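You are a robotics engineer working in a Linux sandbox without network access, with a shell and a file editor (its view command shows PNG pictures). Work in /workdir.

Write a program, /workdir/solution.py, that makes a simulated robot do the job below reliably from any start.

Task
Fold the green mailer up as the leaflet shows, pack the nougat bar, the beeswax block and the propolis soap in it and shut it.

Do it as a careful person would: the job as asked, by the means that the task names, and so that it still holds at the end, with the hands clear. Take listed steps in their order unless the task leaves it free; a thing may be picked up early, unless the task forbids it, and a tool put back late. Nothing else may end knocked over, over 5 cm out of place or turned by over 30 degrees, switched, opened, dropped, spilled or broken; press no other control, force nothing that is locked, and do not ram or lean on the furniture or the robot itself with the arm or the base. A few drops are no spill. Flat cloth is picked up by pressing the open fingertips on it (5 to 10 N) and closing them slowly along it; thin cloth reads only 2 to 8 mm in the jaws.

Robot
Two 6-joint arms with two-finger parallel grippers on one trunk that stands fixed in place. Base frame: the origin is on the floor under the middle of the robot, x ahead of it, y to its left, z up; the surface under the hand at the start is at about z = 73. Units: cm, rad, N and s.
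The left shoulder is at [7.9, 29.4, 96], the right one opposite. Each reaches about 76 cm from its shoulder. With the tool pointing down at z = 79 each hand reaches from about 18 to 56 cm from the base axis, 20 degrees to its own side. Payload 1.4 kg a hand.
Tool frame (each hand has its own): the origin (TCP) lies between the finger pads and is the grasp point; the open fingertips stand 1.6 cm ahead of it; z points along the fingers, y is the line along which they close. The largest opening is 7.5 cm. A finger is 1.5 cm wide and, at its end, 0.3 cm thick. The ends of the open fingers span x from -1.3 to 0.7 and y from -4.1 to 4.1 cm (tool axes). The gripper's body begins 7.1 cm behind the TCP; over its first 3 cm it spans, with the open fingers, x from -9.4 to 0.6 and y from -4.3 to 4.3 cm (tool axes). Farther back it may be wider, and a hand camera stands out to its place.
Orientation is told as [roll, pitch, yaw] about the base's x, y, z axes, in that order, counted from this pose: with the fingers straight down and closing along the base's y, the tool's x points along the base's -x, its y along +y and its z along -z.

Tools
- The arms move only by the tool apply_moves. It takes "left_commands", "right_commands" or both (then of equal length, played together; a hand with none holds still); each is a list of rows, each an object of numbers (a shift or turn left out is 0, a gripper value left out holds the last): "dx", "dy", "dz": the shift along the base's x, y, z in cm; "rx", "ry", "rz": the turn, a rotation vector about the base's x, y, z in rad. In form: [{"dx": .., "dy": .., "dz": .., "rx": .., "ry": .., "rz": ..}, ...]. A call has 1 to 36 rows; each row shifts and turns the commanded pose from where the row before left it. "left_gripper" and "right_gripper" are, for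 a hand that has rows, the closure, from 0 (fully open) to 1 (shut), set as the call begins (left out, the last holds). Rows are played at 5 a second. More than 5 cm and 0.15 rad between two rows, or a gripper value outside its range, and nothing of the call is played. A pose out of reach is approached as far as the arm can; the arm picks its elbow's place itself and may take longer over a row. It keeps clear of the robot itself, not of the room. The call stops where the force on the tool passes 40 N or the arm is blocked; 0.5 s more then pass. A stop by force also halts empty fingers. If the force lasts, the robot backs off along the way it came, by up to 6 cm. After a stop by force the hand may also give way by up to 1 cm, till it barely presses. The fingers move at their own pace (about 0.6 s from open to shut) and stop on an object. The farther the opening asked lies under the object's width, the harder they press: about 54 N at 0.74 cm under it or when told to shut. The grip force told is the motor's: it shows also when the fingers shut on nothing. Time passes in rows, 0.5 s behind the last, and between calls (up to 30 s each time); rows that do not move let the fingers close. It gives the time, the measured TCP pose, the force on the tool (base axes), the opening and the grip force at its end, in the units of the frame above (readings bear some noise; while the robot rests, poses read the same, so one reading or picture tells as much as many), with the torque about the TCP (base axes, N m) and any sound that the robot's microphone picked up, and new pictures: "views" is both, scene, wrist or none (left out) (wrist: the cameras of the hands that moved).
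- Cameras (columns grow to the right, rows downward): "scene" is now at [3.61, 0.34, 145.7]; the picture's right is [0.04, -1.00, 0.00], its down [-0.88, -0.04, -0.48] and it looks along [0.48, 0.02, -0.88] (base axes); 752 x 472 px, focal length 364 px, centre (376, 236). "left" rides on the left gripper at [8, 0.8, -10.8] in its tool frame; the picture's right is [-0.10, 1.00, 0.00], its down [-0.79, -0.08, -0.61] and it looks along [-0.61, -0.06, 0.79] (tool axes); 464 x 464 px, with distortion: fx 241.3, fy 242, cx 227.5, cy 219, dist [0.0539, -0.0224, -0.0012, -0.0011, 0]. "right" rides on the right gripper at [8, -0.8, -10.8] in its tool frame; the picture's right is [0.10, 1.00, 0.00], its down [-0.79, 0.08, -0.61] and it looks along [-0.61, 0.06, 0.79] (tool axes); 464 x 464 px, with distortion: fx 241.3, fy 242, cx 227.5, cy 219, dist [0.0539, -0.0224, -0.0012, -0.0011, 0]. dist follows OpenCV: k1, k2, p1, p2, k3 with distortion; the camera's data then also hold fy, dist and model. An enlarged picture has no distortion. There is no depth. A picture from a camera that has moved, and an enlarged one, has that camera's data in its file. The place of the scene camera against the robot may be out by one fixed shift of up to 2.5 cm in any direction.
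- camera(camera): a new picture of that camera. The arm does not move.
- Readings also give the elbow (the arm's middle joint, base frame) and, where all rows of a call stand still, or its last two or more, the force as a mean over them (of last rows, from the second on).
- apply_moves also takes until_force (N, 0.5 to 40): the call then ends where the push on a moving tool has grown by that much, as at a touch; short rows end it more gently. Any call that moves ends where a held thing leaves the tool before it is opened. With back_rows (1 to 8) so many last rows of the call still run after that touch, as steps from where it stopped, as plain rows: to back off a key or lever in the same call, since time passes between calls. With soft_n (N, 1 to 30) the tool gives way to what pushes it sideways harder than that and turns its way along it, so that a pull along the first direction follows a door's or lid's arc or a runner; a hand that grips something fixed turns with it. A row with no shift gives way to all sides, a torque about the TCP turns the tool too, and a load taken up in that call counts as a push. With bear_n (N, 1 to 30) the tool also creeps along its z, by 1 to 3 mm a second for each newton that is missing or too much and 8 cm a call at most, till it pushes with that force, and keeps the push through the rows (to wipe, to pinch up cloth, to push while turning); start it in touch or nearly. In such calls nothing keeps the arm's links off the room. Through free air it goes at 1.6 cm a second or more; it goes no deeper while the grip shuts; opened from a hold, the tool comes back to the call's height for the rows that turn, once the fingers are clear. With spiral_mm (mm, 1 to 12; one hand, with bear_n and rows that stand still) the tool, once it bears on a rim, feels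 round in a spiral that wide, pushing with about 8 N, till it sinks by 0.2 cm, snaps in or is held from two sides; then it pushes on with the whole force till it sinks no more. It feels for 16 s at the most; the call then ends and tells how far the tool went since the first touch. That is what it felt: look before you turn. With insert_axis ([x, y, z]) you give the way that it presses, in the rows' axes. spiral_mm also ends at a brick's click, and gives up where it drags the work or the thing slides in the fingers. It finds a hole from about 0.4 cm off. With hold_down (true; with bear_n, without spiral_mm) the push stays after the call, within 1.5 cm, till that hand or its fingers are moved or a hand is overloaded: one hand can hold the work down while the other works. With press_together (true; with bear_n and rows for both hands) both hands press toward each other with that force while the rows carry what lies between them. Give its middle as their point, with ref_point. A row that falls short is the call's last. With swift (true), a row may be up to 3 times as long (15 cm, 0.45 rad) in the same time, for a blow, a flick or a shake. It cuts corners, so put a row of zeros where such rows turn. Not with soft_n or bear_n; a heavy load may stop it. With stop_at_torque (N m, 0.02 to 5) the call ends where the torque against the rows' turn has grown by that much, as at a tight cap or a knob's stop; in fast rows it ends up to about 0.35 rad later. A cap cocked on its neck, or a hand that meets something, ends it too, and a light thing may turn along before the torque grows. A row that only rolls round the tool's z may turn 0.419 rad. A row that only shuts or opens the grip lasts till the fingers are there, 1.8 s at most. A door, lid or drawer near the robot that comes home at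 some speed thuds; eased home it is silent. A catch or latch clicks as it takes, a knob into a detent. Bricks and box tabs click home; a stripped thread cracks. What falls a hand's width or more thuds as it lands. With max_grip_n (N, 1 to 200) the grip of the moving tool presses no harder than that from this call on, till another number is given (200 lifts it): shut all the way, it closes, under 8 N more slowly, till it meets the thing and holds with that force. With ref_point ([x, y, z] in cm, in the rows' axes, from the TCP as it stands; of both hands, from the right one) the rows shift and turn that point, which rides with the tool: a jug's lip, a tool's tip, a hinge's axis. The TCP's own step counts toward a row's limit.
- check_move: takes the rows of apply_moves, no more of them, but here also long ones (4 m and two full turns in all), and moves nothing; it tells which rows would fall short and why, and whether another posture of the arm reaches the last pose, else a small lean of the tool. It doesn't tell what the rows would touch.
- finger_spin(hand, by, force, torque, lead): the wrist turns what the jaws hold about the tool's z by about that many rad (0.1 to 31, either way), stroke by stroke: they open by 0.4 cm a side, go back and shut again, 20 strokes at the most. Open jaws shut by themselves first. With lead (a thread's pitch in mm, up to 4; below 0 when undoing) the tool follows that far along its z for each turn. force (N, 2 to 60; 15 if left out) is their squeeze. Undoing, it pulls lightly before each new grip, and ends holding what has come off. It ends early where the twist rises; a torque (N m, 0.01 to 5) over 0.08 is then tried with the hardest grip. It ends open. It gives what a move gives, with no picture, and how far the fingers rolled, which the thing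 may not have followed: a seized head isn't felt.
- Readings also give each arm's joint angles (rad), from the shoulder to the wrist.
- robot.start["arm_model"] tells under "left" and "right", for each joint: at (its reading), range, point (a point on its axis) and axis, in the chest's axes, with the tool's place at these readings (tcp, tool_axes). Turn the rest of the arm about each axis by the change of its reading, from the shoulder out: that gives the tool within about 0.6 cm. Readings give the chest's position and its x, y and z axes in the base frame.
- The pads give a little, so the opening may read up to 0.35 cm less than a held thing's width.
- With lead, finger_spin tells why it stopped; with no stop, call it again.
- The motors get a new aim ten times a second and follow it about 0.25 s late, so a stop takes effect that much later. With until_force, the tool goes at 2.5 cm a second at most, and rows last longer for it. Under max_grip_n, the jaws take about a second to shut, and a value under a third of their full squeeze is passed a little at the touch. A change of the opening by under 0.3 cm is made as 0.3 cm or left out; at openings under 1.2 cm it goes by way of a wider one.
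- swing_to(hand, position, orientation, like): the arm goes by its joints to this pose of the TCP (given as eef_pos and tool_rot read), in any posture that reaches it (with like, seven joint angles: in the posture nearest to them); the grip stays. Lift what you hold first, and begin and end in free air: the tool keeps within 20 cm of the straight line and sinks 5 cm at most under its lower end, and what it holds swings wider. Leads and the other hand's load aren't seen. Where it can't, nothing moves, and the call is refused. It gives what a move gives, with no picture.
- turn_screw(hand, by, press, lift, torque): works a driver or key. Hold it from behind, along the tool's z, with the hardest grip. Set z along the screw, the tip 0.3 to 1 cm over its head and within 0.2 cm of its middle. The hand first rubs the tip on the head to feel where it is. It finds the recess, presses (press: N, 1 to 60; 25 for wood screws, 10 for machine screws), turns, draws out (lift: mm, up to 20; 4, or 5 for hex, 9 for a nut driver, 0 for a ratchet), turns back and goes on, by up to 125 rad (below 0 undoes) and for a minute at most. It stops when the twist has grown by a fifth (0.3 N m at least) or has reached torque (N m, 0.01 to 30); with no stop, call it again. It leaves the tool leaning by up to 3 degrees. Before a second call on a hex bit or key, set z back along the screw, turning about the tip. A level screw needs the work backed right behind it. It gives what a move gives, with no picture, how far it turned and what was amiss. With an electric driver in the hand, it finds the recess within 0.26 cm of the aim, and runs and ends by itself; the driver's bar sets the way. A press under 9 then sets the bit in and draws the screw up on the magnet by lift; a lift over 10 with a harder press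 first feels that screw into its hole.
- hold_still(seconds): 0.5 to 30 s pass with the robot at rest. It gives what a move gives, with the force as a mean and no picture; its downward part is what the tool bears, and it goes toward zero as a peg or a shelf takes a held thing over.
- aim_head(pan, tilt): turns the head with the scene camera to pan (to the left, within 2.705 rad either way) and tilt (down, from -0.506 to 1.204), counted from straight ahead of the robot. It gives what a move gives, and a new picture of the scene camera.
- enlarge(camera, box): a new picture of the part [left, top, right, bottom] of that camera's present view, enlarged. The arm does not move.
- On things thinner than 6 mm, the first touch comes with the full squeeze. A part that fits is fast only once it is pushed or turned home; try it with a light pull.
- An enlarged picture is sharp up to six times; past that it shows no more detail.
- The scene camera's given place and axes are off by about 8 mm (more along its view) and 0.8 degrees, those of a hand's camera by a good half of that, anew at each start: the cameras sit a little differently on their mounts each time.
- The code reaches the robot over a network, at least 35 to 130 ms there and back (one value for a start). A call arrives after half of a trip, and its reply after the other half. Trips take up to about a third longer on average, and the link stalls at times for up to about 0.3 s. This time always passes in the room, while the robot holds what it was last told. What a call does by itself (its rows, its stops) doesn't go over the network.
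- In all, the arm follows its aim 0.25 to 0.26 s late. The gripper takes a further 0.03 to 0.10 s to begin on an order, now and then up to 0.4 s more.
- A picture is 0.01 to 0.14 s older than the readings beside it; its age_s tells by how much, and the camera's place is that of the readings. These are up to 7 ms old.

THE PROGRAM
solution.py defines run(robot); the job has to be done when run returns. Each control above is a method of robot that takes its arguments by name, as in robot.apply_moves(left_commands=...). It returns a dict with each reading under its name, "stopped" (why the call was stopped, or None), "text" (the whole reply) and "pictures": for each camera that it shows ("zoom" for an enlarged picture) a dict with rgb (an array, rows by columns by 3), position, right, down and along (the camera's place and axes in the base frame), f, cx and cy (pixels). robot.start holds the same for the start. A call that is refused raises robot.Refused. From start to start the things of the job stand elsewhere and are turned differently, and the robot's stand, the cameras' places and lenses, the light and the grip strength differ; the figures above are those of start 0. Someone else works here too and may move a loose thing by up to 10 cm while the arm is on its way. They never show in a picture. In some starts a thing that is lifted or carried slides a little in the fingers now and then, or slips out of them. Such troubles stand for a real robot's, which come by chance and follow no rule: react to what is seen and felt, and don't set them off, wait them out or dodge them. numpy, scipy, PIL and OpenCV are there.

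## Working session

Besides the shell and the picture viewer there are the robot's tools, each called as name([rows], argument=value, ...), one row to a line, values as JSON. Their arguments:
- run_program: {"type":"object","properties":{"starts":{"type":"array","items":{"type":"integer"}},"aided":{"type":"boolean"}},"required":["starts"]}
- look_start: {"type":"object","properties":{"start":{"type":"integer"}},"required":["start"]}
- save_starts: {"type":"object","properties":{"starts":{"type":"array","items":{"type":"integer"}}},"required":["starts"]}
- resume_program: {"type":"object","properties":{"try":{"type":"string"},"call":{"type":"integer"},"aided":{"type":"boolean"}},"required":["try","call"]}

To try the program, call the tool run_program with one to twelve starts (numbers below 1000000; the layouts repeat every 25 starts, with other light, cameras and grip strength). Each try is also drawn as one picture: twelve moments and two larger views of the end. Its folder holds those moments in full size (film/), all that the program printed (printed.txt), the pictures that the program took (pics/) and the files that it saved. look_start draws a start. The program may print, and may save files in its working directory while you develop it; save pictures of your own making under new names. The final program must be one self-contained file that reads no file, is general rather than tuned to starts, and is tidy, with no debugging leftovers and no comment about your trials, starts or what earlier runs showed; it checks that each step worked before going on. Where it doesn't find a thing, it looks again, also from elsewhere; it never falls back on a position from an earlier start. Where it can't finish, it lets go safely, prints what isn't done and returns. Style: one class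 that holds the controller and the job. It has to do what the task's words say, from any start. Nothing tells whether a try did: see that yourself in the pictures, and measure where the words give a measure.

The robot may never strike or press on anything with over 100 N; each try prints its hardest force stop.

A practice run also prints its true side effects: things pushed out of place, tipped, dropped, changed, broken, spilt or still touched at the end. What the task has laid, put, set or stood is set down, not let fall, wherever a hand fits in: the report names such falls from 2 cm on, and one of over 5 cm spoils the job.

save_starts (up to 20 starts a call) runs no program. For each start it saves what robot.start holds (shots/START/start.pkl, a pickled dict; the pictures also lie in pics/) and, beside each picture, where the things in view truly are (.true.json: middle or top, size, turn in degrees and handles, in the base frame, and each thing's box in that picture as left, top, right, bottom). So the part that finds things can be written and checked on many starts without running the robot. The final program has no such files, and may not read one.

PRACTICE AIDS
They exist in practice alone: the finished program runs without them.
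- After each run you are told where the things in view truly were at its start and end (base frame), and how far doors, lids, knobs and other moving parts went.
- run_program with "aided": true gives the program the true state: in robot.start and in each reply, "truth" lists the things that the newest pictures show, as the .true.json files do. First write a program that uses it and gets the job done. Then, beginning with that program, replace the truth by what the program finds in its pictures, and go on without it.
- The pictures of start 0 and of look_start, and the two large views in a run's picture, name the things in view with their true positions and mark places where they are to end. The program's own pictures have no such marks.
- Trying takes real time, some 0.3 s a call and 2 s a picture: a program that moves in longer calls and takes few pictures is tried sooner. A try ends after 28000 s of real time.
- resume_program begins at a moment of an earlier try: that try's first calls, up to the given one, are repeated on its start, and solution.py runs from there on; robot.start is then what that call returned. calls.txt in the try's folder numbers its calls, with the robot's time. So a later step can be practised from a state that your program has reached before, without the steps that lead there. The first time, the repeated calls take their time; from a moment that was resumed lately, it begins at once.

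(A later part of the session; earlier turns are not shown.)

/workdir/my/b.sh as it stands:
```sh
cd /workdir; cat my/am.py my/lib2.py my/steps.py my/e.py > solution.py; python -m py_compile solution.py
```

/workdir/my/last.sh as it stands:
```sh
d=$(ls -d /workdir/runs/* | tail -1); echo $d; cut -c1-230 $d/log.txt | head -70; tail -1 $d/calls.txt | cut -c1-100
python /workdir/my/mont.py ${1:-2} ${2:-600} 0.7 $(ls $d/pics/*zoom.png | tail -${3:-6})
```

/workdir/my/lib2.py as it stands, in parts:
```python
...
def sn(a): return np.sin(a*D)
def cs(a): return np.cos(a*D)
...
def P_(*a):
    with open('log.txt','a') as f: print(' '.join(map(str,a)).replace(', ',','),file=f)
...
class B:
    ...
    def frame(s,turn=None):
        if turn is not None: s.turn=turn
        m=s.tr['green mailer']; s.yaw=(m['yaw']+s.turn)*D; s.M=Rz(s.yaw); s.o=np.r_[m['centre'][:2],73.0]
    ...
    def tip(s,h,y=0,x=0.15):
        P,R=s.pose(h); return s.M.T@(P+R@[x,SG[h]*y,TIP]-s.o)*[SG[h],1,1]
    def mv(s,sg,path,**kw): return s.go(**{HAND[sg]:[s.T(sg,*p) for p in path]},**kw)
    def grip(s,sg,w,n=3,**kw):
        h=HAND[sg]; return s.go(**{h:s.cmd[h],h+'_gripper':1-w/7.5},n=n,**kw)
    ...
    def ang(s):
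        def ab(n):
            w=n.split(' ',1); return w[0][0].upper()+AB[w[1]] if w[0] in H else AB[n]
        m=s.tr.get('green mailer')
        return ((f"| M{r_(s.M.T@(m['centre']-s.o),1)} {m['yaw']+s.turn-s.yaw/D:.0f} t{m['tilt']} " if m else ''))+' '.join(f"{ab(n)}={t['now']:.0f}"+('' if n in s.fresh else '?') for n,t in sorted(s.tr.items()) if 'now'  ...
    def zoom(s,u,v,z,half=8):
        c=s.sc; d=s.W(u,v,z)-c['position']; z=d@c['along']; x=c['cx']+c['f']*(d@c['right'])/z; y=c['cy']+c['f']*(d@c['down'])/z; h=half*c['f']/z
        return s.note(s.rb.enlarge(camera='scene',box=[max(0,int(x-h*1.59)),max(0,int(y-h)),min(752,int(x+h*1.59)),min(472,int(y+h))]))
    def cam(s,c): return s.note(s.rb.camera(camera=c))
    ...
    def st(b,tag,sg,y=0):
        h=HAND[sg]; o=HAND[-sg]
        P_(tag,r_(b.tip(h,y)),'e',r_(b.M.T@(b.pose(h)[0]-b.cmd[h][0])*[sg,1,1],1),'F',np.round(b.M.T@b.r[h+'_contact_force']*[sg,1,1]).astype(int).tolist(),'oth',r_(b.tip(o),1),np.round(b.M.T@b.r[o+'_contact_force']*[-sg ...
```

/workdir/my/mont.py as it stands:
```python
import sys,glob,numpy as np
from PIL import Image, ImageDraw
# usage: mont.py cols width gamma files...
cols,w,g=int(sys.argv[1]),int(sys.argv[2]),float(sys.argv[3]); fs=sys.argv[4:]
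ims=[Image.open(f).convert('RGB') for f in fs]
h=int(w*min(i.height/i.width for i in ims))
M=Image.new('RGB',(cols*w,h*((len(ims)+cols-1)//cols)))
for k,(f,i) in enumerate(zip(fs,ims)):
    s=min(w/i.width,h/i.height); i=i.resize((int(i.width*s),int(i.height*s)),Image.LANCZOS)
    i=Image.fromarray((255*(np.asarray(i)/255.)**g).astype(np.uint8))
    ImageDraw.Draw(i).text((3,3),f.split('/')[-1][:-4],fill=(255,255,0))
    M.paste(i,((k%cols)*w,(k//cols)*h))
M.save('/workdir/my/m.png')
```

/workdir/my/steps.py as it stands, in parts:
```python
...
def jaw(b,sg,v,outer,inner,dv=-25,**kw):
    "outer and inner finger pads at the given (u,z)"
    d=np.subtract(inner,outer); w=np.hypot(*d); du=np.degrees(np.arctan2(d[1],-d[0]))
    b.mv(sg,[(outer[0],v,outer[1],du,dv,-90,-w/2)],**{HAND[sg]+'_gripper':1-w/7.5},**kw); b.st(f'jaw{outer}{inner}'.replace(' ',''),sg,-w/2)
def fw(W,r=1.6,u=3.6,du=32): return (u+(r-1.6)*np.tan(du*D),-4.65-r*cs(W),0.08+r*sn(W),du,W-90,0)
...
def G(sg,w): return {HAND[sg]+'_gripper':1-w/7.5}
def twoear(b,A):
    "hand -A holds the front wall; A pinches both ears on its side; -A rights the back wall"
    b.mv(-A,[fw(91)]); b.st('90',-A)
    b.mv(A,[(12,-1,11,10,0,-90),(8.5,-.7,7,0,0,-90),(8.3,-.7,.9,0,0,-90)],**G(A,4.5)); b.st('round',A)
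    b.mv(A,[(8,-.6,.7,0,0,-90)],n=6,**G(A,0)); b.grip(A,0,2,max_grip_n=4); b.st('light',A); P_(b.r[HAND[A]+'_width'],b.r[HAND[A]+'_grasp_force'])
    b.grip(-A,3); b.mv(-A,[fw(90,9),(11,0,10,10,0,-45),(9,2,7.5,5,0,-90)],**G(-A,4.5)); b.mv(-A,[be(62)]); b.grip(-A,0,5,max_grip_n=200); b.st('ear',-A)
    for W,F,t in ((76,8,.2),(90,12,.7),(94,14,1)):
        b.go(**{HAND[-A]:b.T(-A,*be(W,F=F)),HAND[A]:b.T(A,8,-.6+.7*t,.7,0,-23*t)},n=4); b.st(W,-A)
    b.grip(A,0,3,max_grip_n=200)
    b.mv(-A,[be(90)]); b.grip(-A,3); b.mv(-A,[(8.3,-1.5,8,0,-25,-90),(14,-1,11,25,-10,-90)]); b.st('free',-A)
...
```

resume_program(try="057_start15", call=128, aided=true)

```text
start 15: the program ran to its end; ended at 266 s after 70 calls; force stops 0; side effects: none; picture: runs/058_start15/film.png
truly, at the start (base frame, cm): green mailer middle [45.6, -4.2, 73.1], turned -12.0 degrees; nougat bar middle [41.9, 25.3, 73.8], turned 0.0 degrees; green mailer inside top [45.6, -3.8, 73.3], turned -12.0 degrees; beeswax block middle [56.5, 21.8, 73.8], turned 171.0 degrees; propolis soap middle [33.4, -20.3, 73.9], turned -162.0 degrees; green mailer left front ear middle [34.4, -8.9, 73.1], turned to -0.0 degrees (shut 90.0, open 0.0); green mailer front wall middle [44.1, -11.0, 73.1], turned to 0.0 degrees (shut 90.0, open 0.0); green mailer left outer wall middle [35.0, -2.0, 73.1], turned to -0.0 degrees (shut 90.0, open 0.0); green mailer left wall top middle [32.3, -1.5, 73.1], turned to -0.0 degrees (shut 90.0, open 0.0); green mailer left inner wall middle [29.7, -0.9, 73.1], turned to 0.0 degrees (shut 90.0, open 0.0); green mailer right front ear middle [53.9, -12.9, 73.1], turned to -0.0 degrees (shut 90.0, open 0.0); green mailer left lid wing middle [39.7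, 11.4, 73.1], turned to 0.0 degrees (shut 90.0, open 0.0); green mailer left back ear middle [37.2, 4.6, 73.1], turned to 0.0 degrees (shut 90.0, open 0.0); green mailer back wall middle [47.0, 2.8, 73.1], turned to -0.0 degrees (shut 90.0, open 0.0); green mailer right outer wall middle [56.1, -6.3, 73.1], turned to -0.0 degrees (shut 90.0, open 0.0); green mailer right wall top middle [58.8, -6.9, 73.1], turned to -0.0 degrees (shut 90.0, open 0.0)
truly, at the end (base frame, cm): green mailer middle [39.8, -0.6, 73.1], turned -89.0 degrees; nougat bar middle [41.9, 25.3, 73.8], turned 0.0 degrees; green mailer inside top [40.2, -0.5, 73.3], turned -89.0 degrees; beeswax block middle [56.5, 21.8, 73.8], turned 171.0 degrees; propolis soap middle [33.0, -20.4, 73.9], turned -159.0 degrees; green mailer left wall top middle [39.6, 7.5, 78.0], turned to 74.3 degrees (shut 90.0, open 0.0); green mailer right wall top middle [40.0, -8.6, 78.1], turned to 73.4 degrees (shut 90.0, open 0.0); green mailer left front ear middle [36.5, 7.4, 75.7], turned to 89.3 degrees (shut 90.0, open 0.0); green mailer left inner wall middle [39.6, 7.1, 75.8], turned to 104.6 degrees (shut 90.0, open 0.0); green mailer left outer wall middle [39.6, 7.8, 75.6], turned to 89.5 degrees (shut 90.0, open 0.0); green mailer right front ear middle [36.9, -8.6, 75.7], turned to 89.3 degrees (shut 90.0, open 0.0); green mailer right inner wall middle [40.0, -8.2, 75.8], turned to 105.4 degrees (shut 90.0, open 0.0); green mailer right outer wall middle [40.0, -8.9, 75.6], turned to 89.6 degrees (shut 90.0, open 0.0); green mailer left back ear middle [42.7, 7.5, 75.7], turned to 89.3 degrees (shut 90.0, open 0.0); green mailer right back ear middle [43.1, -8.5, 75.7], turned to 89.3 degrees (shut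 90.0, open 0.0); green mailer front wall middle [34.8, -0.7, 75.5], turned to 80.9 degrees (shut 90.0, open 0.0)
truly, parts that move: green mailer left front ear turns from 90 (shut) to 0 (open) degrees: -0 at the start, -0 to 90.1 on the way, 89.3 at the end; green mailer front wall turns from 90 (shut) to 0 (open) degrees: 0 at the start, 0 to 89.7 on the way, 80.9 at the end; green mailer left outer wall turns from 90 (shut) to 0 (open) degrees: -0 at the start, -0 to 90.5 on the way, 89.5 at the end; green mailer left wall top turns from 90 (shut) to 0 (open) degrees: -0 at the start, -0 to 78.6 on the way, 74.3 at the end; green mailer left inner wall turns from 90 (shut) to 0 (open) degrees: 0 at the start, 0 to 110.6 on the way, 104.6 at the end; green mailer right front ear turns from 90 (shut) to 0 (open) degrees: -0 at the start, -0 to 92.9 on the way, 89.3 at the end; green mailer left lid wing turns from 90 (shut) to 0 (open) degrees: 0 at the start, -3 to 0.1 on the way, -1.5 at the end; green mailer left back ear turns from 90 (shut) to 0 (open) degrees: 0 at the start, 0 to 91.9 on the way, 89.3 at the end
```

```bash
cd /workdir; bash my/last.sh 2 700 4
```

```text
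/workdir/runs/058_start15
grip [3.44,-5.14,1.65] e [-0.2,0.0,0.0] F [1,0,0] oth [14.7,1.6,5.0] [0,0,0] | M[0.0,0.0,0.2] 0 t0 F=72 Lbe=64 Lfe=75 Rbe=69 Rfe=72 Ro=1
up [8.34,-1.96,7.41] e [0.0,-0.2,-0.1] F [1,3,-1] oth [3.5,-5.0,1.7] [1,-1,1] | M[0.0,0.1,0.2] 0 t0 B=61 F=75 Lbe=88 Lfe=89 Li=5 Lo=88 Lt=6 Rbe=69 Rfe=72 Ro=1
raised [18.95,-1.99,11.04] e [-0.0,-0.2,0.0] F [1,2,-2] oth [3.5,-5.0,1.7] [1,0,1] | M[0.0,0.1,0.2] 0 t0 B=61 F=75 Lbe=88? Lfe=75 Li=1 Lo=41 Lt=1 Rbe=69 Rfe=72 Ro=1
grip [3.58,-5.13,1.56] e [-0.0,0.0,-0.0] F [1,-1,1] oth [16.0,-2.1,9.9] [1,-2,1] | M[0.0,0.0,0.2] 0 t0 B=61 F=71 Lbe=65 Lfe=75 Li=1 Lo=41 Lt=1 Rbe=69? Rfe=72 Ro=1
up [8.39,-1.8,7.23] e [0.1,-0.0,-0.3] F [2,3,-2] oth [3.7,-5.2,1.7] [0,1,0] | M[-0.2,-0.1,0.2] 1 t1 B=61? F=74 Lbe=64 Lfe=75 Li=1 Lo=41 Lt=1 Rbe=87 Rfe=88 Ri=4 Ro=86 Rt=6
raised [18.87,-1.76,10.71] e [-0.1,0.0,-0.3] F [1,4,-1] oth [3.7,-5.2,1.7] [-1,0,0] | M[-0.2,-0.1,0.2] 1 t1 B=61 F=74 Lbe=64 Lfe=75 Li=1 Lo=41 Lt=1 Rbe=87? Rfe=72 Ri=1 Ro=40 Rt=1
90 [3.52,-4.5,1.82] e [-0.1,0.1,0.1] F [2,-4,4] oth [19.0,-2.0,10.7] [0,2,0] | M[0.2,0.2,0.5] 0 t2 B=61 F=89 Lbe=64 Lfe=82 Li=1 Lo=37 Lt=1 Rbe=87? Rfe=81 Ri=1 Ro=31 Rt=1
round [8.27,-0.84,0.96] e [-0.0,-0.1,0.1] F [1,-1,2] oth [3.6,-4.6,1.8] [-1,0,1] | M[0.1,0.1,0.4] 0 t1 B=61 F=89 Lbe=64 Lfe=83 Li=1? Lo=37 Lt=1 Rbe=69 Rfe=72 Ri=1 Ro=7 Rt=1
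light [8.03,-0.78,0.73] e [0.0,-0.2,0.0] F [-3,3,2] oth [3.8,-4.7,1.7] [-1,0,0] | M[-0.1,0.0,0.3] 1 t1 B=61 F=90 Lbe=64 Lfe=83 Li=1? Lo=37 Lt=1 Rbe=89 Rfe=89 Ri=1 Ro=23 Rt=1
0.26 7.1
ear [8.3,2.24,3.14] e [0.3,-0.5,0.2] F [-1,2,4] oth [8.0,-0.7,0.6] [0,0,1] | M[-0.2,0.0,0.2] 1 t1 B=61? F=88? Lbe=90 Lfe=82 Li=1 Lo=37 Lt=1 Rbe=88 Rfe=88 Ri=1 Ro=23 Rt=1
76 [8.23,1.48,2.37] e [0.2,-0.6,-0.1] F [1,2,9] oth [7.9,-0.7,0.5] [-1,2,0] | M[-0.2,0.1,0.1] 1 t0 B=61? F=88? Lbe=90 Lfe=81 Li=1 Lo=37 Lt=1 Rbe=88 Rfe=89 Ri=1 Ro=23 Rt=1
90 [8.28,0.95,1.51] e [0.3,-0.7,-0.2] F [0,0,11] oth [7.9,-0.5,0.6] [-2,1,-1] | M[-0.2,0.1,0.1] 1 t0 B=61? F=88? Lbe=90 Lfe=78 Li=1 Lo=36 Lt=1 Rbe=89 Rfe=89 Ri=1 Ro=23 Rt=1
94 [8.25,0.82,1.24] e [0.2,-0.7,-0.3] F [1,3,15] oth [7.9,-0.4,0.5] [-1,2,-1] | M[-0.2,0.1,0.1] 1 t0 B=61? F=88? Lbe=90 Lfe=77 Li=1 Lo=35 Lt=1 Rbe=89 Rfe=89 Ri=1 Ro=23 Rt=1
free [14.06,-1.17,11.04] e [0.1,-0.2,0.0] F [2,-3,0] oth [8.0,-0.2,0.6] [1,-1,0] | M[0.0,0.6,0.2] -1 t0 B=92 F=85 Lbe=87? Lfe=77? Li=1 Lo=35? Lt=1 Rbe=91 Rfe=91 Ri=1 Ro=23 Rt=1
up [8.69,-0.24,7.52] e [0.2,-0.3,0.0] F [2,0,0] oth [8.1,-0.6,0.6] [1,0,0] | M[0.2,0.1,0.2] 0 t0 B=92? F=85? Lbe=89 Lfe=89 Li=2 Lo=87 Lt=3 Rbe=91 Rfe=91 Ri=1 Ro=23 Rt=1
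jaw(11.5,3.6)(7.5,8) [11.63,-0.25,3.73] e [0.1,-0.3,0.1] F [1,-3,0] oth [8.2,-0.6,0.6] [0,1,0] | M[0.3,0.2,0.2] 0 t0 B=92? F=85? Lbe=90 Lfe=90 Li=7 Lo=90 Lt=8 Rbe=91 Rfe=91 Ri=1 Ro=23 Rt=1
jaw(8.7,2.4)(5,6.8) [8.99,-0.02,2.66] e [0.3,-0.1,0.3] F [4,0,4] oth [8.4,-0.6,0.6] [2,0,0] | M[0.8,0.3,0.2] -1 t0 B=92? F=85? Lbe=90 Lfe=90 Li=12 Lw=-3 Lo=90 Lt=38 Rbe=93 Rfe=92 Ri=1 Ro=23 Rt=1
jaw(8.6,2.2)(4.7,4.9) [8.45,0.01,2.54] e [-0.1,-0.0,0.4] F [2,3,2] oth [8.4,-0.6,0.6] [1,0,1] | M[0.8,0.3,0.2] -1 t0 B=92? F=85? Lbe=90 Lfe=90 Li=23 Lw=-2 Lo=90 Lt=68 Rbe=93 Rfe=92 Ri=1 Ro=23 Rt=1
jaw(8.6,1.9)(5.1,2.9) [8.04,0.23,2.38] e [-0.5,0.2,0.5] F [0,2,2] oth [8.4,-0.6,0.6] [1,0,2] | M[0.7,0.3,0.2] -1 t0 B=92? F=85? Lbe=89 Lfe=89 Li=50 Lw=-2 Lo=89 Lt=76 Rbe=93 Rfe=92 Ri=1 Ro=23 Rt=1
jaw(8.6,1.3)(4.9,1.5) [8.19,0.21,1.59] e [-0.4,0.2,0.3] F [1,-1,3] oth [8.3,-0.5,0.6] [1,0,0] | M[0.6,0.3,0.2] -1 t0 B=92? F=85 Lbe=89 Lfe=89 Li=66 Lw=-2? Lo=88 Lt=76 Rbe=92 Rfe=92 Ri=1 Ro=23 Rt=1
jaw(8.55,1.2)(5.6,1.2) [8.22,0.01,1.44] e [-0.3,-0.0,0.3] F [1,-1,2] oth [8.2,-0.5,0.6] [1,0,0] | M[0.5,0.3,0.2] 0 t0 B=92? F=85 Lbe=89 Lfe=89 Li=74 Lw=-2? Lo=88 Lt=79 Rbe=92 Rfe=92 Ri=1 Ro=23 Rt=1
pinch [7.91,-0.28,1.64] e [-0.0,-0.3,0.0] F [1,-2,-2] oth [8.1,-0.6,0.6] [1,0,0] | M[0.2,0.1,0.2] 1 t0 B=92? F=85 Lbe=90 Lfe=90 Li=111 Lw=-2? Lo=90 Lt=69 Rbe=91 Rfe=91 Ri=1 Ro=23 Rt=1
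0.93 3.1
1.0 [7.84,-0.22,1.34] e [-0.0,-0.2,0.3] F [2,0,6] oth [8.1,-0.5,0.7] [0,0,0] | M[0.3,0.1,0.2] 0 t0 B=92? F=85 Lbe=90 Lfe=90 Li=108 Lw=-2? Lo=90 Lt=72 Rbe=91 Rfe=91 Ri=1 Ro=23 Rt=1
0.5 [7.83,-0.14,0.85] e [-0.0,-0.2,0.3] F [1,-1,6] oth [8.1,-0.5,0.7] [1,0,-1] | M[0.3,0.2,0.2] 0 t0 B=92? F=85 Lbe=89 Lfe=89 Li=104 Lw=-2? Lo=90 Lt=76 Rbe=91 Rfe=91 Ri=1 Ro=23 Rt=1
0.2 [7.84,-0.08,0.65] e [-0.0,-0.1,0.4] F [1,-1,7] oth [8.1,-0.5,0.7] [0,0,0] | M[0.3,0.2,0.2] 0 t0 B=92? F=85 Lbe=89 Lfe=89 Li=104 Lw=-2? Lo=90 Lt=77 Rbe=91 Rfe=91 Ri=1 Ro=23 Rt=1
free [13.52,-1.45,11.04] e [-0.0,-0.1,0.0] F [1,-3,0] oth [8.1,-0.1,0.7] [-1,1,1] | M[0.0,0.0,0.2] 0 t0 B=91 F=81 Lbe=89 Lfe=89 Li=104 Lw=-2 Lo=90 Lt=76 Rbe=82? Rfe=80? Ri=1 Ro=18? Rt=1
up [8.58,-0.1,7.28] e [0.1,-0.1,-0.2] F [1,-2,-2] oth [8.2,-0.1,0.7] [0,1,-1] | M[-0.1,-0.1,0.2] -1 t0 B=91? F=81? Lbe=89 Lfe=89 Li=105 Lw=-2? Lo=90 Lt=76 Rbe=89 Rfe=89 Ri=2 Ro=88 Rt=3
jaw(11.5,3.6)(7.5,8) [11.48,-0.09,3.66] e [-0.0,-0.1,0.1] F [0,-2,2] oth [8.2,-0.2,0.7] [-1,1,0] | M[-0.1,-0.1,0.1] -1 t0 B=91? F=81? Lbe=89 Lfe=89 Li=105 Lw=-2? Lo=90 Lt=76 Rbe=90 Rfe=90 Ri=8 Ro=90 Rt=10
jaw(8.7,2.4)(5,6.8) [8.95,-0.03,2.36] e [0.2,-0.0,-0.0] F [3,0,4] oth [8.4,-0.2,0.7] [1,1,0] | M[-0.4,-0.1,0.1] 0 t0 B=91? F=81? Lbe=89 Lfe=89 Li=105 Lw=-2? Lo=90 Lt=76 Rbe=93 Rfe=93 Ri=12 Ro=91 Rt=47
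jaw(8.6,2.2)(4.7,4.9) [8.46,0.0,2.39] e [-0.1,0.0,0.2] F [2,0,1] oth [8.4,-0.2,0.7] [0,0,0] | M[-0.4,-0.1,0.1] 0 t0 B=91? F=81? Lbe=89 Lfe=89 Li=105 Lw=-2? Lo=90 Lt=76 Rbe=90 Rfe=90 Ri=13 Ro=90 Rt=78
jaw(8.6,1.9)(5.1,2.9) [8.17,0.2,2.14] e [-0.4,0.2,0.3] F [-1,3,1] oth [8.4,-0.2,0.7] [0,1,0] | M[-0.4,-0.1,0.1] 0 t0 B=91? F=81 Lbe=89 Lfe=89 Li=105 Lw=-2? Lo=90 Lt=75 Rbe=90 Rfe=90 Ri=48 Ro=90 Rt=80
jaw(8.6,1.3)(4.9,1.5) [8.12,0.2,1.55] e [-0.4,0.2,0.3] F [1,-2,3] oth [8.4,-0.2,0.7] [0,0,0] | M[-0.4,-0.1,0.2] 0 t0 B=91? F=81 Lbe=89 Lfe=89 Li=105 Lw=-2? Lo=90 Lt=75 Rbe=90 Rfe=90 Ri=60 Ro=90 Rt=81
jaw(8.55,1.2)(5.6,1.2) [8.08,0.14,1.33] e [-0.4,0.1,0.2] F [1,-2,2] oth [8.4,-0.2,0.7] [0,0,0] | M[-0.3,-0.1,0.2] 0 t0 B=91? F=81 Lbe=89 Lfe=89 Li=105 Lw=-2? Lo=90 Lt=75 Rbe=89 Rfe=89 Ri=72 Ro=90 Rt=80
pinch [7.62,0.02,1.65] e [-0.3,0.0,0.1] F [-2,3,0] oth [8.3,-0.3,0.7] [0,0,0] | M[-0.2,-0.3,0.3] -1 t1 B=91? F=81 Lbe=90 Lfe=90 Li=105 Lw=-2? Lo=90 Lt=75 Rbe=89 Rfe=89 Ri=100 Ro=89 Rt=72
1.39 2.5
1.0 [7.75,-0.03,1.28] e [-0.1,-0.0,0.3] F [0,0,9] oth [8.3,-0.3,0.7] [0,-1,0] | M[-0.2,-0.2,0.2] -1 t0 B=91? F=81 Lbe=89 Lfe=89 Li=105 Lw=-2? Lo=90 Lt=75 Rbe=89 Rfe=89 Ri=107 Ro=90 Rt=73
0.5 [7.73,-0.06,1.15] e [-0.1,-0.1,0.6] F [1,-3,18] oth [8.3,-0.3,0.7] [0,0,0] | M[-0.2,-0.2,0.2] 0 t0 B=91? F=81 Lbe=89 Lfe=89 Li=105 Lw=-2? Lo=90 Lt=75 Rbe=89 Rfe=89 Ri=107 Ro=90 Rt=73
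0.2 [7.76,-0.08,1.06] e [-0.1,-0.1,0.9] F [3,-5,26] oth [8.3,-0.3,0.7] [0,0,0] | M[-0.2,-0.2,0.2] 0 t0 B=91? F=81 Lbe=89 Lfe=89 Li=105 Lw=-2? Lo=90 Lt=75 Rbe=89 Rfe=89 Ri=107 Ro=90 Rt=74
[266.1]  l:[7.81,-2.18,6.5] e[0.0,0.0,0.0] F[1,1,-2] w2.2 r:[7.71,-2.51,7.91] e[0.0,0.0,0.0] F[-1,1,-3] w2.2  <left hand ou=row 3 (row 3: the arm would meet the other arm; short by 1.6 cm and 0.0 rad)> | M[-0.2,-0.2,0.1] -1 t0 B=9
free [7.71,-2.51,7.91] e [0.0,0.0,0.0] F [-1,1,-3] oth [7.8,-2.2,6.5] [-1,1,-2] | M[-0.2,-0.2,0.1] -1 t0 B=91? F=81 Lbe=89 Lfe=89 Li=105 Lw=-2? Lo=90 Lt=74 Rbe=89 Rfe=89 Ri=105 Ro=90 Rt=73
198 266.3 s enlarge
```

View /workdir/my/m.png

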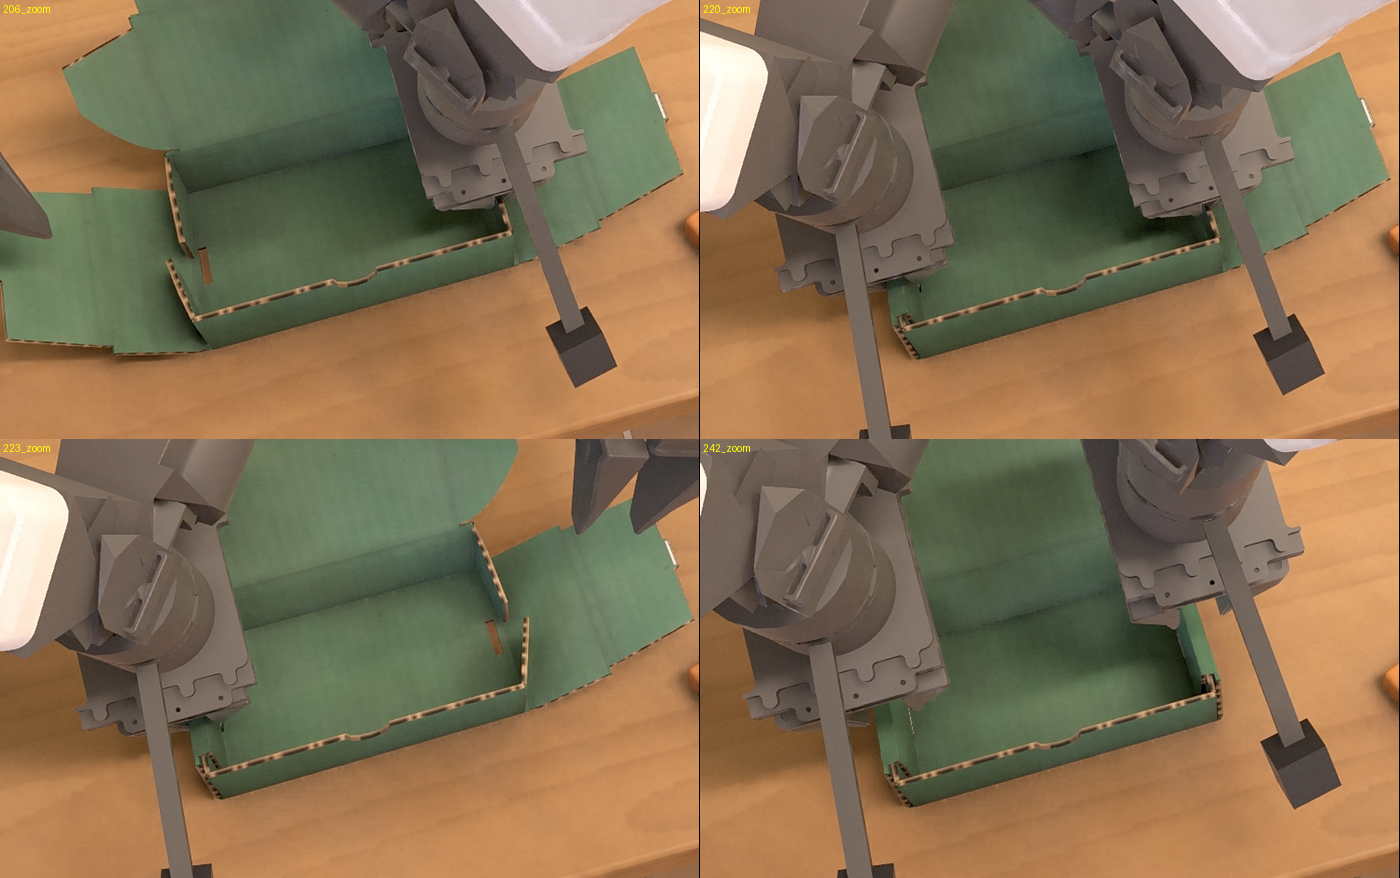

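```bash
cd /workdir
python - <<'E'
import re
s=open('/workdir/my/steps.py').read()
s=s[:s.index('def twoear')]
s+='''def ep(e,W,dv,s=3.0,h=1.6,F=0): return (8,e*(4.65+h*cs(W)-s*sn(W)),.15+h*sn(W)+s*cs(W),0,dv,-90,0,(0,0,-F))
def right_(b,A,e,W0):
    "grip the ear (e=+1 back, -1 front) and push it down"
    dv=lambda W:-23+e*(90-W)*(1 if e>0 else .55)
    p=ep(e,W0,dv(W0)); b.mv(A,[(8.8,p[1]+4*np.tan(p[4]*D),7,3,p[4],-90),(8.5,*p[1:])],**G(A,4)); b.mv(A,[p],n=4,max_grip_n=200,**G(A,0)); b.st('ear',A)
    b.mv(A,[ep(e,W,dv(W),F=F) for W,F in ((78,6),(90,10),(95,12))],n=3); b.cam('scene'); b.st('down',A)
def leave(b,A,w=3,far=True):
    h=HAND[A]; t=b.tip(h); b.mv(A,[(8,t[1],t[2],0,-23,-90)],n=2); b.grip(A,w,max_grip_n=200); b.mv(A,[(8.5,t[1]-.42*(7-t[2]),7,4,-23,-90)]+[(14,-1,11,25,-10,-90)]*far)
def twoear(b,A):
    "hand -A holds the front wall"
    b.mv(A,[(12,1,10,10,0,-90)]); right_(b,A,1,62)
    b.grip(-A,3); b.mv(-A,[fw(75,9),(12,-3,10,15,-23,-60),(8.8,-2.9,7,3,-23,-90),(8.5,-.3,.9,0,-23,-90)],**G(-A,4)); b.st('round',-A)
    b.mv(-A,[(8,-.3,.7,0,-23,-90)],n=4,**G(-A,0)); b.grip(-A,0,2,max_grip_n=4); b.st('light',-A); P_(b.r[HAND[-A]+'_width'],b.r[HAND[-A]+'_grasp_force'])
    leave(b,A,4,False); b.cam('scene'); b.st('rel',A); right_(b,A,-1,72)
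    b.grip(-A,0,3,max_grip_n=200); leave(b,A); b.cam('scene'); b.st('free',A)
def roll2(b,A,v=0,dv=-22,N=15):
    b.mv(A,[(21,v,10,45),(20.5,v,2.5,60),(15.5,v,2.2,60),(12,v,6.4,60),(8.5,v,7.5,50)],**G(A,0))
    for o,i,d in (((11.5,3.6),(7.5,8),0),((8.7,2.4),(5,6.8),0),((8.6,2.2),(4.7,4.9),dv/2),((8.6,1.9),(5.1,2.9),dv),((8.6,1.3),(4.9,1.5),dv),((8.55,1.2),(5.6,1.2),dv)): jaw(b,A,v,o,i,dv=d,n=4)
    o=(0,dv,-90,0)
    b.mv(A,[(7.95,v,1.7,*o)],n=4,max_grip_n=200,**G(A,0)); b.st('pinch',A); b.grip(A,0,2,max_grip_n=N); P_(b.r[HAND[A]+'_width'],b.r[HAND[A]+'_grasp_force'])
    for z in (1.0,.5,0):
        r=b.mv(A,[(7.9,v,z,*o)],n=3); b.st(z,A)
    b.mv(A,[(7.9,v,b.tip(HAND[A])[2],*o)],n=2)
'''
s=s.replace("; b.st(f'jaw{outer}{inner}'.replace(' ',''),sg,-w/2)","")
open('/workdir/my/steps.py','w').write(s)
s=open('/workdir/my/lib2.py').read()
s=s.replace("if 'now' in t and abs(t['now'])>0.9)","if 'now' in t and abs(t['now'])>3.5 and (n in s.fresh or n.endswith(('t wall','k wall','lid','flap'))))")
open('/workdir/my/lib2.py','w').write(s)
E
cat > my/e.py <<'E'
def run(robot):
    b=B(robot); b.frame(0)
    twoear(b,1); b.zoom(0,0,2,12); b.frame()
    roll2(b,1); b.zoom(0,0,2,12)
    leave(b,-1); b.zoom(0,0,2,12); b.frame(); b.st('free',-1)
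    roll2(b,-1)
    leave(b,1,2.2); leave(b,-1,2.2); b.cam('scene'); b.st('free',1); b.zoom(0,0,2,12)
E
bash my/b.sh; grep -n camera runs/058*/calls.txt | tail -4
```

```text
129:129 164.1 s camera
140:140 184.6 s camera
149:149 199.5 s camera
197:197 266.2 s camera
```

resume_program(try="058_start15", call=149, aided=true)

```text
start 15: the program ran to its end; ended at 278 s after 63 calls; force stops 0; side effects: parcel left side is still touched; parcel left inner is still touched; picture: runs/059_start15/film.png
truly, at the start (base frame, cm): green mailer middle [45.6, -4.2, 73.1], turned -12.0 degrees; nougat bar middle [41.9, 25.3, 73.8], turned 0.0 degrees; green mailer inside top [45.6, -3.8, 73.3], turned -12.0 degrees; beeswax block middle [56.5, 21.8, 73.8], turned 171.0 degrees; propolis soap middle [33.4, -20.3, 73.9], turned -162.0 degrees; green mailer left front ear middle [34.4, -8.9, 73.1], turned to -0.0 degrees (shut 90.0, open 0.0); green mailer front wall middle [44.1, -11.0, 73.1], turned to 0.0 degrees (shut 90.0, open 0.0); green mailer left outer wall middle [35.0, -2.0, 73.1], turned to -0.0 degrees (shut 90.0, open 0.0); green mailer left wall top middle [32.3, -1.5, 73.1], turned to -0.0 degrees (shut 90.0, open 0.0); green mailer left inner wall middle [29.7, -0.9, 73.1], turned to 0.0 degrees (shut 90.0, open 0.0); green mailer right front ear middle [53.9, -12.9, 73.1], turned to -0.0 degrees (shut 90.0, open 0.0); green mailer left lid wing middle [39.7, 11.4, 73.1], turned to 0.0 degrees (shut 90.0, open 0.0); green mailer left back ear middle [37.2, 4.6, 73.1], turned to 0.0 degrees (shut 90.0, open 0.0); green mailer back wall middle [47.0, 2.8, 73.1], turned to -0.0 degrees (shut 90.0, open 0.0); green mailer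 right outer wall middle [56.1, -6.3, 73.1], turned to -0.0 degrees (shut 90.0, open 0.0); green mailer right wall top middle [58.8, -6.9, 73.1], turned to -0.0 degrees (shut 90.0, open 0.0)
truly, at the end (base frame, cm): green mailer middle [35.7, 5.8, 83.6], turned -102.0 degrees; nougat bar middle [41.9, 25.3, 73.8], turned 0.0 degrees; propolis soap middle [33.0, -20.4, 73.9], turned -159.0 degrees; green mailer left front ear middle [36.9, 14.2, 86.3], turned to 89.0 degrees (shut 90.0, open 0.0); green mailer left outer wall middle [39.0, 13.9, 84.3], turned to 88.3 degrees (shut 90.0, open 0.0); green mailer left inner wall middle [39.2, 12.5, 84.9], turned to 105.6 degrees (shut 90.0, open 0.0); green mailer left wall top middle [40.7, 13.6, 86.2], turned to 54.1 degrees (shut 90.0, open 0.0); green mailer left back ear middle [42.1, 12.5, 82.1], turned to 88.5 degrees (shut 90.0, open 0.0); green mailer front wall middle [33.8, 6.9, 88.6], turned to 82.8 degrees (shut 90.0, open 0.0); green mailer right wall top middle [36.1, -5.3, 88.2], turned to 37.9 degrees (shut 90.0, open 0.0); green mailer back wall middle [41.2, 4.3, 81.4], turned to 62.4 degrees (shut 90.0, open 0.0); green mailer right back ear middle [38.7, -3.7, 84.3], turned to 68.7 degrees (shut 90.0, open 0.0); green mailer right lid wing middle [46.0, -5.6, 83.7], turned to -0.0 degrees (shut 90.0, open 0.0); green mailer right outer wall middle [34.9, -3.8, 86.4], turned to 50.9 degrees (shut 90.0, open 0.0); green mailer right inner wall middle [37.4, -3.3, 88.9], turned to 68.1 degrees (shut 90.0, open 0.0); green mailer left lid wing middle [49.7, 11.6, 81.2], turned to 0.1 degrees (shut 90.0, open 0.0)
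truly, parts that move: green mailer left front ear turns from 90 (shut) to 0 (open) degrees: -0 at the start, -0 to 95.7 on the way, 89 at the end; green mailer front wall turns from 90 (shut) to 0 (open) degrees: 0 at the start, 0 to 86.4 on the way, 82.8 at the end; green mailer left outer wall turns from 90 (shut) to 0 (open) degrees: -0 at the start, -0 to 90.7 on the way, 88.3 at the end; green mailer left wall top turns from 90 (shut) to 0 (open) degrees: -0 at the start, -0 to 69.6 on the way, 54.1 at the end; green mailer left inner wall turns from 90 (shut) to 0 (open) degrees: 0 at the start, 0 to 116.4 on the way, 105.6 at the end; green mailer right front ear turns from 90 (shut) to 0 (open) degrees: -0 at the start, -0 to 92.5 on the way, 80.4 at the end; green mailer left lid wing turns from 90 (shut) to 0 (open) degrees: 0 at the start, 0 to 0.1 on the way, 0.1 at the end; green mailer left back ear turns from 90 (shut) to 0 (open) degrees: 0 at the start, 0 to 90.5 on the way, 88.5 at the end
```

```bash
cd /workdir; bash my/last.sh 2 700 4
```

```text
/workdir/runs/059_start15
ear [8.13,2.55,3.26] e [0.1,-0.2,0.3] F [2,-2,0] oth [3.6,-5.0,1.7] [0,-1,0] | M[0.1,-0.0,0.3] 0 t1 B=58 F=74 Lfe=75 Lo=41 Rbe=89 Rfe=72 Ro=40
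down [8.0,1.33,1.49] e [-0.0,-0.2,0.0] F [-1,1,12] oth [3.7,-5.1,1.7] [0,1,-1] | M[0.0,0.0,0.2] -1 t1 B=91 F=74 Lbe=62 Lfe=75 Lo=6 Rbe=89 Rfe=72 Ro=40
round [8.26,-0.38,0.88] e [-0.2,-0.1,-0.0] F [3,-4,1] oth [8.0,1.3,1.5] [0,0,13] | M[0.0,0.0,0.2] -1 t0 B=90? F=72? Lbe=62 Lfe=75 Lo=7 Rbe=89 Rfe=72 Ro=40
light [8.08,-0.38,0.82] e [0.1,-0.1,0.1] F [3,-2,3] oth [8.0,1.3,1.5] [1,0,10] | M[0.0,0.0,0.1] -1 t0 B=90? F=72? Lbe=62 Lfe=90 Lo=7 Rbe=89 Rfe=72 Ro=40
0.26 7.4
rel [8.66,-1.06,7.09] e [0.2,-0.1,0.1] F [-3,2,-1] oth [8.0,-0.4,0.8] [1,-2,2] | M[0.1,-0.0,0.1] -1 t0 B=69 F=73 Lbe=63 Lfe=89 Lo=19 Rbe=69 Rfe=72 Ro=34
ear [8.06,-2.37,2.91] e [0.1,-0.1,0.3] F [3,-3,3] oth [7.9,-0.3,0.8] [1,-1,1] | M[0.3,0.1,0.2] 0 t0 B=68 F=73 Lbe=63 Lfe=89 Lo=19 Rbe=69 Rfe=91 Ro=34
down [8.19,-1.91,2.08] e [0.2,-0.4,0.6] F [4,-3,28] oth [7.9,-0.3,0.7] [0,0,0] | M[0.1,-0.0,0.3] 1 t1 B=67 F=86 Lbe=63 Lfe=90 Lo=19 Rbe=69 Rfe=90 Ro=34
free [14.09,-1.11,11.32] e [0.1,-0.1,0.3] F [0,-3,0] oth [7.9,-0.1,0.7] [1,-1,0] | M[0.4,-0.0,0.3] -1 t1 B=67 F=84 Lbe=63 Lfe=89 Lo=19 Rfe=75 Ro=34
pinch [7.96,-0.51,1.85] e [0.0,-0.5,0.2] F [-3,0,-3] oth [8.2,-0.1,0.8] [0,0,1] | M[-0.2,0.5,0.4] 3 t0 B=63 F=85 Lbe=63 Lfe=91 Lo=19 Rbe=89 Rfe=89 Ri=112 Ro=90 Rt=68
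0.9 18.2
1.0 [7.89,-0.52,1.54] e [0.0,-0.5,0.5] F [2,-3,9] oth [8.3,-0.0,0.8] [-1,1,0] | M[-0.3,0.6,0.3] 2 t1 B=63 F=85 Lbe=63 Lfe=90 Lo=19 Rbe=90 Rfe=90 Ri=112 Ro=90 Rt=68
0.5 [7.9,-0.56,1.43] e [0.1,-0.5,0.9] F [1,-5,20] oth [8.3,0.0,0.8] [0,2,1] | M[-0.3,0.6,0.3] 2 t1 B=63 F=85 Lbe=63 Lfe=90 Lo=19 Rbe=90 Rfe=90 Ri=112 Ro=90 Rt=68
0 [7.93,-0.45,1.06] e [0.1,-0.4,1.1] F [3,-6,23] oth [8.3,0.0,0.8] [0,1,0] | M[-0.3,0.6,0.3] 2 t1 B=63 F=85 Lbe=63 Lfe=90 Lo=19 Rbe=90 Rfe=90 Ri=112 Ro=90 Rt=69
free [13.72,-1.23,11.11] e [-0.2,0.1,0.1] F [-1,2,-1] oth [8.0,-1.3,1.3] [0,0,0] | M[0.0,0.0,0.3] 0 t1 B=63 F=85 Lbe=63 Lfe=75 Lo=19 Rbe=90 Rfe=90 Ri=112 Ro=90 Rt=68
pinch [7.82,0.2,1.62] e [-0.1,0.2,-0.1] F [-3,1,-2] oth [8.3,-1.3,1.3] [1,1,-1] | M[0.4,0.2,0.3] -1 t1 B=64 F=85 Lbe=90 Lfe=90 Li=114 Lo=90 Lt=66 Rbe=90 Rfe=90 Ri=114 Ro=90 Rt=66
0.87 18.6
1.0 [7.74,0.21,1.28] e [-0.2,0.2,0.3] F [0,0,5] oth [8.3,-1.3,1.3] [0,2,0] | M[0.4,0.2,0.2] -1 t0 B=64 F=84 Lbe=90 Lfe=90 Li=114 Lo=90 Lt=66 Rbe=90 Rfe=90 Ri=115 Ro=90 Rt=65
0.5 [7.81,0.17,1.15] e [-0.1,0.2,0.6] F [1,-3,15] oth [8.3,-1.3,1.3] [1,1,0] | M[0.5,0.2,0.2] -1 t0 B=64 F=84 Lbe=90 Lfe=90 Li=114 Lo=90 Lt=66 Rbe=90 Rfe=90 Ri=115 Ro=90 Rt=65
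0 [7.81,0.16,1.05] e [-0.1,0.2,1.0] F [5,-8,24] oth [8.3,-1.3,1.3] [-1,1,0] | M[0.5,0.2,0.2] -1 t0 B=64 F=84 Lbe=90 Lfe=90 Li=113 Lo=90 Lt=66 Rbe=90 Rfe=90 Ri=115 Ro=90 Rt=65
free [13.97,-1.05,11.5] e [-0.0,-0.0,0.5] F [1,-2,0] oth [14.0,-0.9,11.1] [0,0,0] | M[-6.6,-4.1,10.6] -15 t42 B=62 F=83 Lbe=88 Lfe=89 Li=106 Lo=88 Lt=54 Rbe=69 Ri=68 Ro=51 Rt=38
212 278.2 s enlarge
```

```bash
cd /workdir
python - <<'E'
s=open('/workdir/my/steps.py').read()
a=s.index('def twoear'); c=s.index('def roll2')
s=s[:a]+'''def twoear(b,A,v0=1.7,dv=-45):
    "hand -A holds the front wall"
    b.mv(-A,[fw(92)]); b.st('90',-A)
    b.mv(A,[(14,v0-2,11,10,dv/2,-90),(9,v0-1,7,0,dv,-90),(9,v0,4,0,dv,-90),(8.8,v0,.9,0,dv,-90)],**G(A,5)); b.st('round',A)
    b.mv(A,[(8,v0,.8,0,dv,-90)],n=5,**G(A,0)); b.grip(A,0,2,max_grip_n=4); b.cam('scene'); b.st('light',A); P_(b.r[HAND[A]+'_width'],b.r[HAND[A]+'_grasp_force'])
    b.grip(-A,3); b.mv(-A,[fw(90,9),(11,0,10,10,0,-45)]); b.cam('scene'); b.st('rel',-A); right_(b,-A,1,62)
    b.grip(A,0,3,max_grip_n=200); leave(b,-A); b.cam('scene'); b.st('free',-A)
def leave2(b,A,dv=-45):
    t=b.tip(HAND[A]); b.grip(A,4,max_grip_n=200); b.mv(A,[(8.5,t[1]-1,7,0,dv,-90),(14,-1,11,25,-10,-90)])
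'''+s[c:]
open('/workdir/my/steps.py','w').write(s)
E
cat > my/e.py <<'E'
def run(robot):
    b=B(robot); b.frame(0)
    twoear(b,1); b.zoom(0,0,2,12); b.frame()
    if not b.tr['back wall']['now']>84: return
    roll2(b,-1); b.zoom(0,0,2,12)
    leave2(b,1); b.zoom(0,0,2,12); b.frame(); b.st('free',1)
    roll2(b,1)
    leave(b,1,4); leave(b,-1,4); b.cam('scene'); b.st('free',1); b.zoom(0,0,2,12)
E
bash my/b.sh
```

```text
(no output)
```

resume_program(try="058_start15", call=149, aided=true)

```text
start 15: the program ran to its end; ended at 272 s after 57 calls; force stops 0; side effects: parcel left side is still touched; parcel left inner is still touched; picture: runs/060_start15/film.png
truly, at the start (base frame, cm): green mailer middle [45.6, -4.2, 73.1], turned -12.0 degrees; nougat bar middle [41.9, 25.3, 73.8], turned 0.0 degrees; green mailer inside top [45.6, -3.8, 73.3], turned -12.0 degrees; beeswax block middle [56.5, 21.8, 73.8], turned 171.0 degrees; propolis soap middle [33.4, -20.3, 73.9], turned -162.0 degrees; green mailer left front ear middle [34.4, -8.9, 73.1], turned to -0.0 degrees (shut 90.0, open 0.0); green mailer front wall middle [44.1, -11.0, 73.1], turned to 0.0 degrees (shut 90.0, open 0.0); green mailer left outer wall middle [35.0, -2.0, 73.1], turned to -0.0 degrees (shut 90.0, open 0.0); green mailer left wall top middle [32.3, -1.5, 73.1], turned to -0.0 degrees (shut 90.0, open 0.0); green mailer left inner wall middle [29.7, -0.9, 73.1], turned to 0.0 degrees (shut 90.0, open 0.0); green mailer right front ear middle [53.9, -12.9, 73.1], turned to -0.0 degrees (shut 90.0, open 0.0); green mailer left lid wing middle [39.7, 11.4, 73.1], turned to 0.0 degrees (shut 90.0, open 0.0); green mailer left back ear middle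 [37.2, 4.6, 73.1], turned to 0.0 degrees (shut 90.0, open 0.0); green mailer back wall middle [47.0, 2.8, 73.1], turned to -0.0 degrees (shut 90.0, open 0.0); green mailer right outer wall middle [56.1, -6.3, 73.1], turned to -0.0 degrees (shut 90.0, open 0.0); green mailer right wall top middle [58.8, -6.9, 73.1], turned to -0.0 degrees (shut 90.0, open 0.0)
truly, at the end (base frame, cm): green mailer middle [37.9, 6.5, 85.4], turned -92.0 degrees; nougat bar middle [41.9, 25.3, 73.8], turned 0.0 degrees; green mailer inside top [38.3, 6.5, 85.5], turned -92.0 degrees; beeswax block middle [56.5, 21.8, 73.8], turned 171.0 degrees; propolis soap middle [33.0, -20.4, 73.9], turned -159.0 degrees; green mailer left inner wall middle [38.9, 13.9, 86.3], turned to 91.2 degrees (shut 90.0, open 0.0); green mailer left outer wall middle [38.7, 15.3, 84.4], turned to 85.0 degrees (shut 90.0, open 0.0); green mailer left wall top middle [39.3, 16.2, 86.9], turned to 47.4 degrees (shut 90.0, open 0.0); green mailer left back ear middle [41.7, 14.6, 84.1], turned to 88.1 degrees (shut 90.0, open 0.0); green mailer left front ear middle [35.1, 15.5, 85.8], turned to 87.0 degrees (shut 90.0, open 0.0); green mailer back wall middle [43.4, 6.8, 86.5], turned to 80.3 degrees (shut 90.0, open 0.0); green mailer front wall middle [33.0, 7.9, 88.5], turned to 66.3 degrees (shut 90.0, open 0.0); green mailer lid middle [47.3, 8.7, 91.7], turned to -19.5 degrees (shut 90.0, open 0.0); green mailer right outer wall middle [38.1, -2.0, 90.7], turned to 50.8 degrees (shut 90.0, open 0.0); green mailer right wall top middle [38.5, -2.6, 93.3], turned to 37.8 degrees (shut 90.0, open 0.0); green mailer right back ear middle [41.3, -0.7, 90.2], turned to 78.0 degrees (shut 90.0, open 0.0)
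truly, parts that move: green mailer left front ear turns from 90 (shut) to 0 (open) degrees: -0 at the start, -0 to 90.3 on the way, 87 at the end; green mailer front wall turns from 90 (shut) to 0 (open) degrees: 0 at the start, 0 to 91.2 on the way, 66.3 at the end; green mailer left outer wall turns from 90 (shut) to 0 (open) degrees: -0 at the start, -0 to 90.6 on the way, 85 at the end; green mailer left wall top turns from 90 (shut) to 0 (open) degrees: -0 at the start, -0 to 72.8 on the way, 47.4 at the end; green mailer left inner wall turns from 90 (shut) to 0 (open) degrees: 0 at the start, 0 to 116 on the way, 91.2 at the end; green mailer right front ear turns from 90 (shut) to 0 (open) degrees: -0 at the start, -0 to 90.3 on the way, 88.2 at the end; green mailer left lid wing turns from 90 (shut) to 0 (open) degrees: 0 at the start, -4.8 to 0.1 on the way, -1.5 at the end; green mailer left back ear turns from 90 (shut) to 0 (open) degrees: 0 at the start, 0 to 94.4 on the way, 88.1 at the end
```

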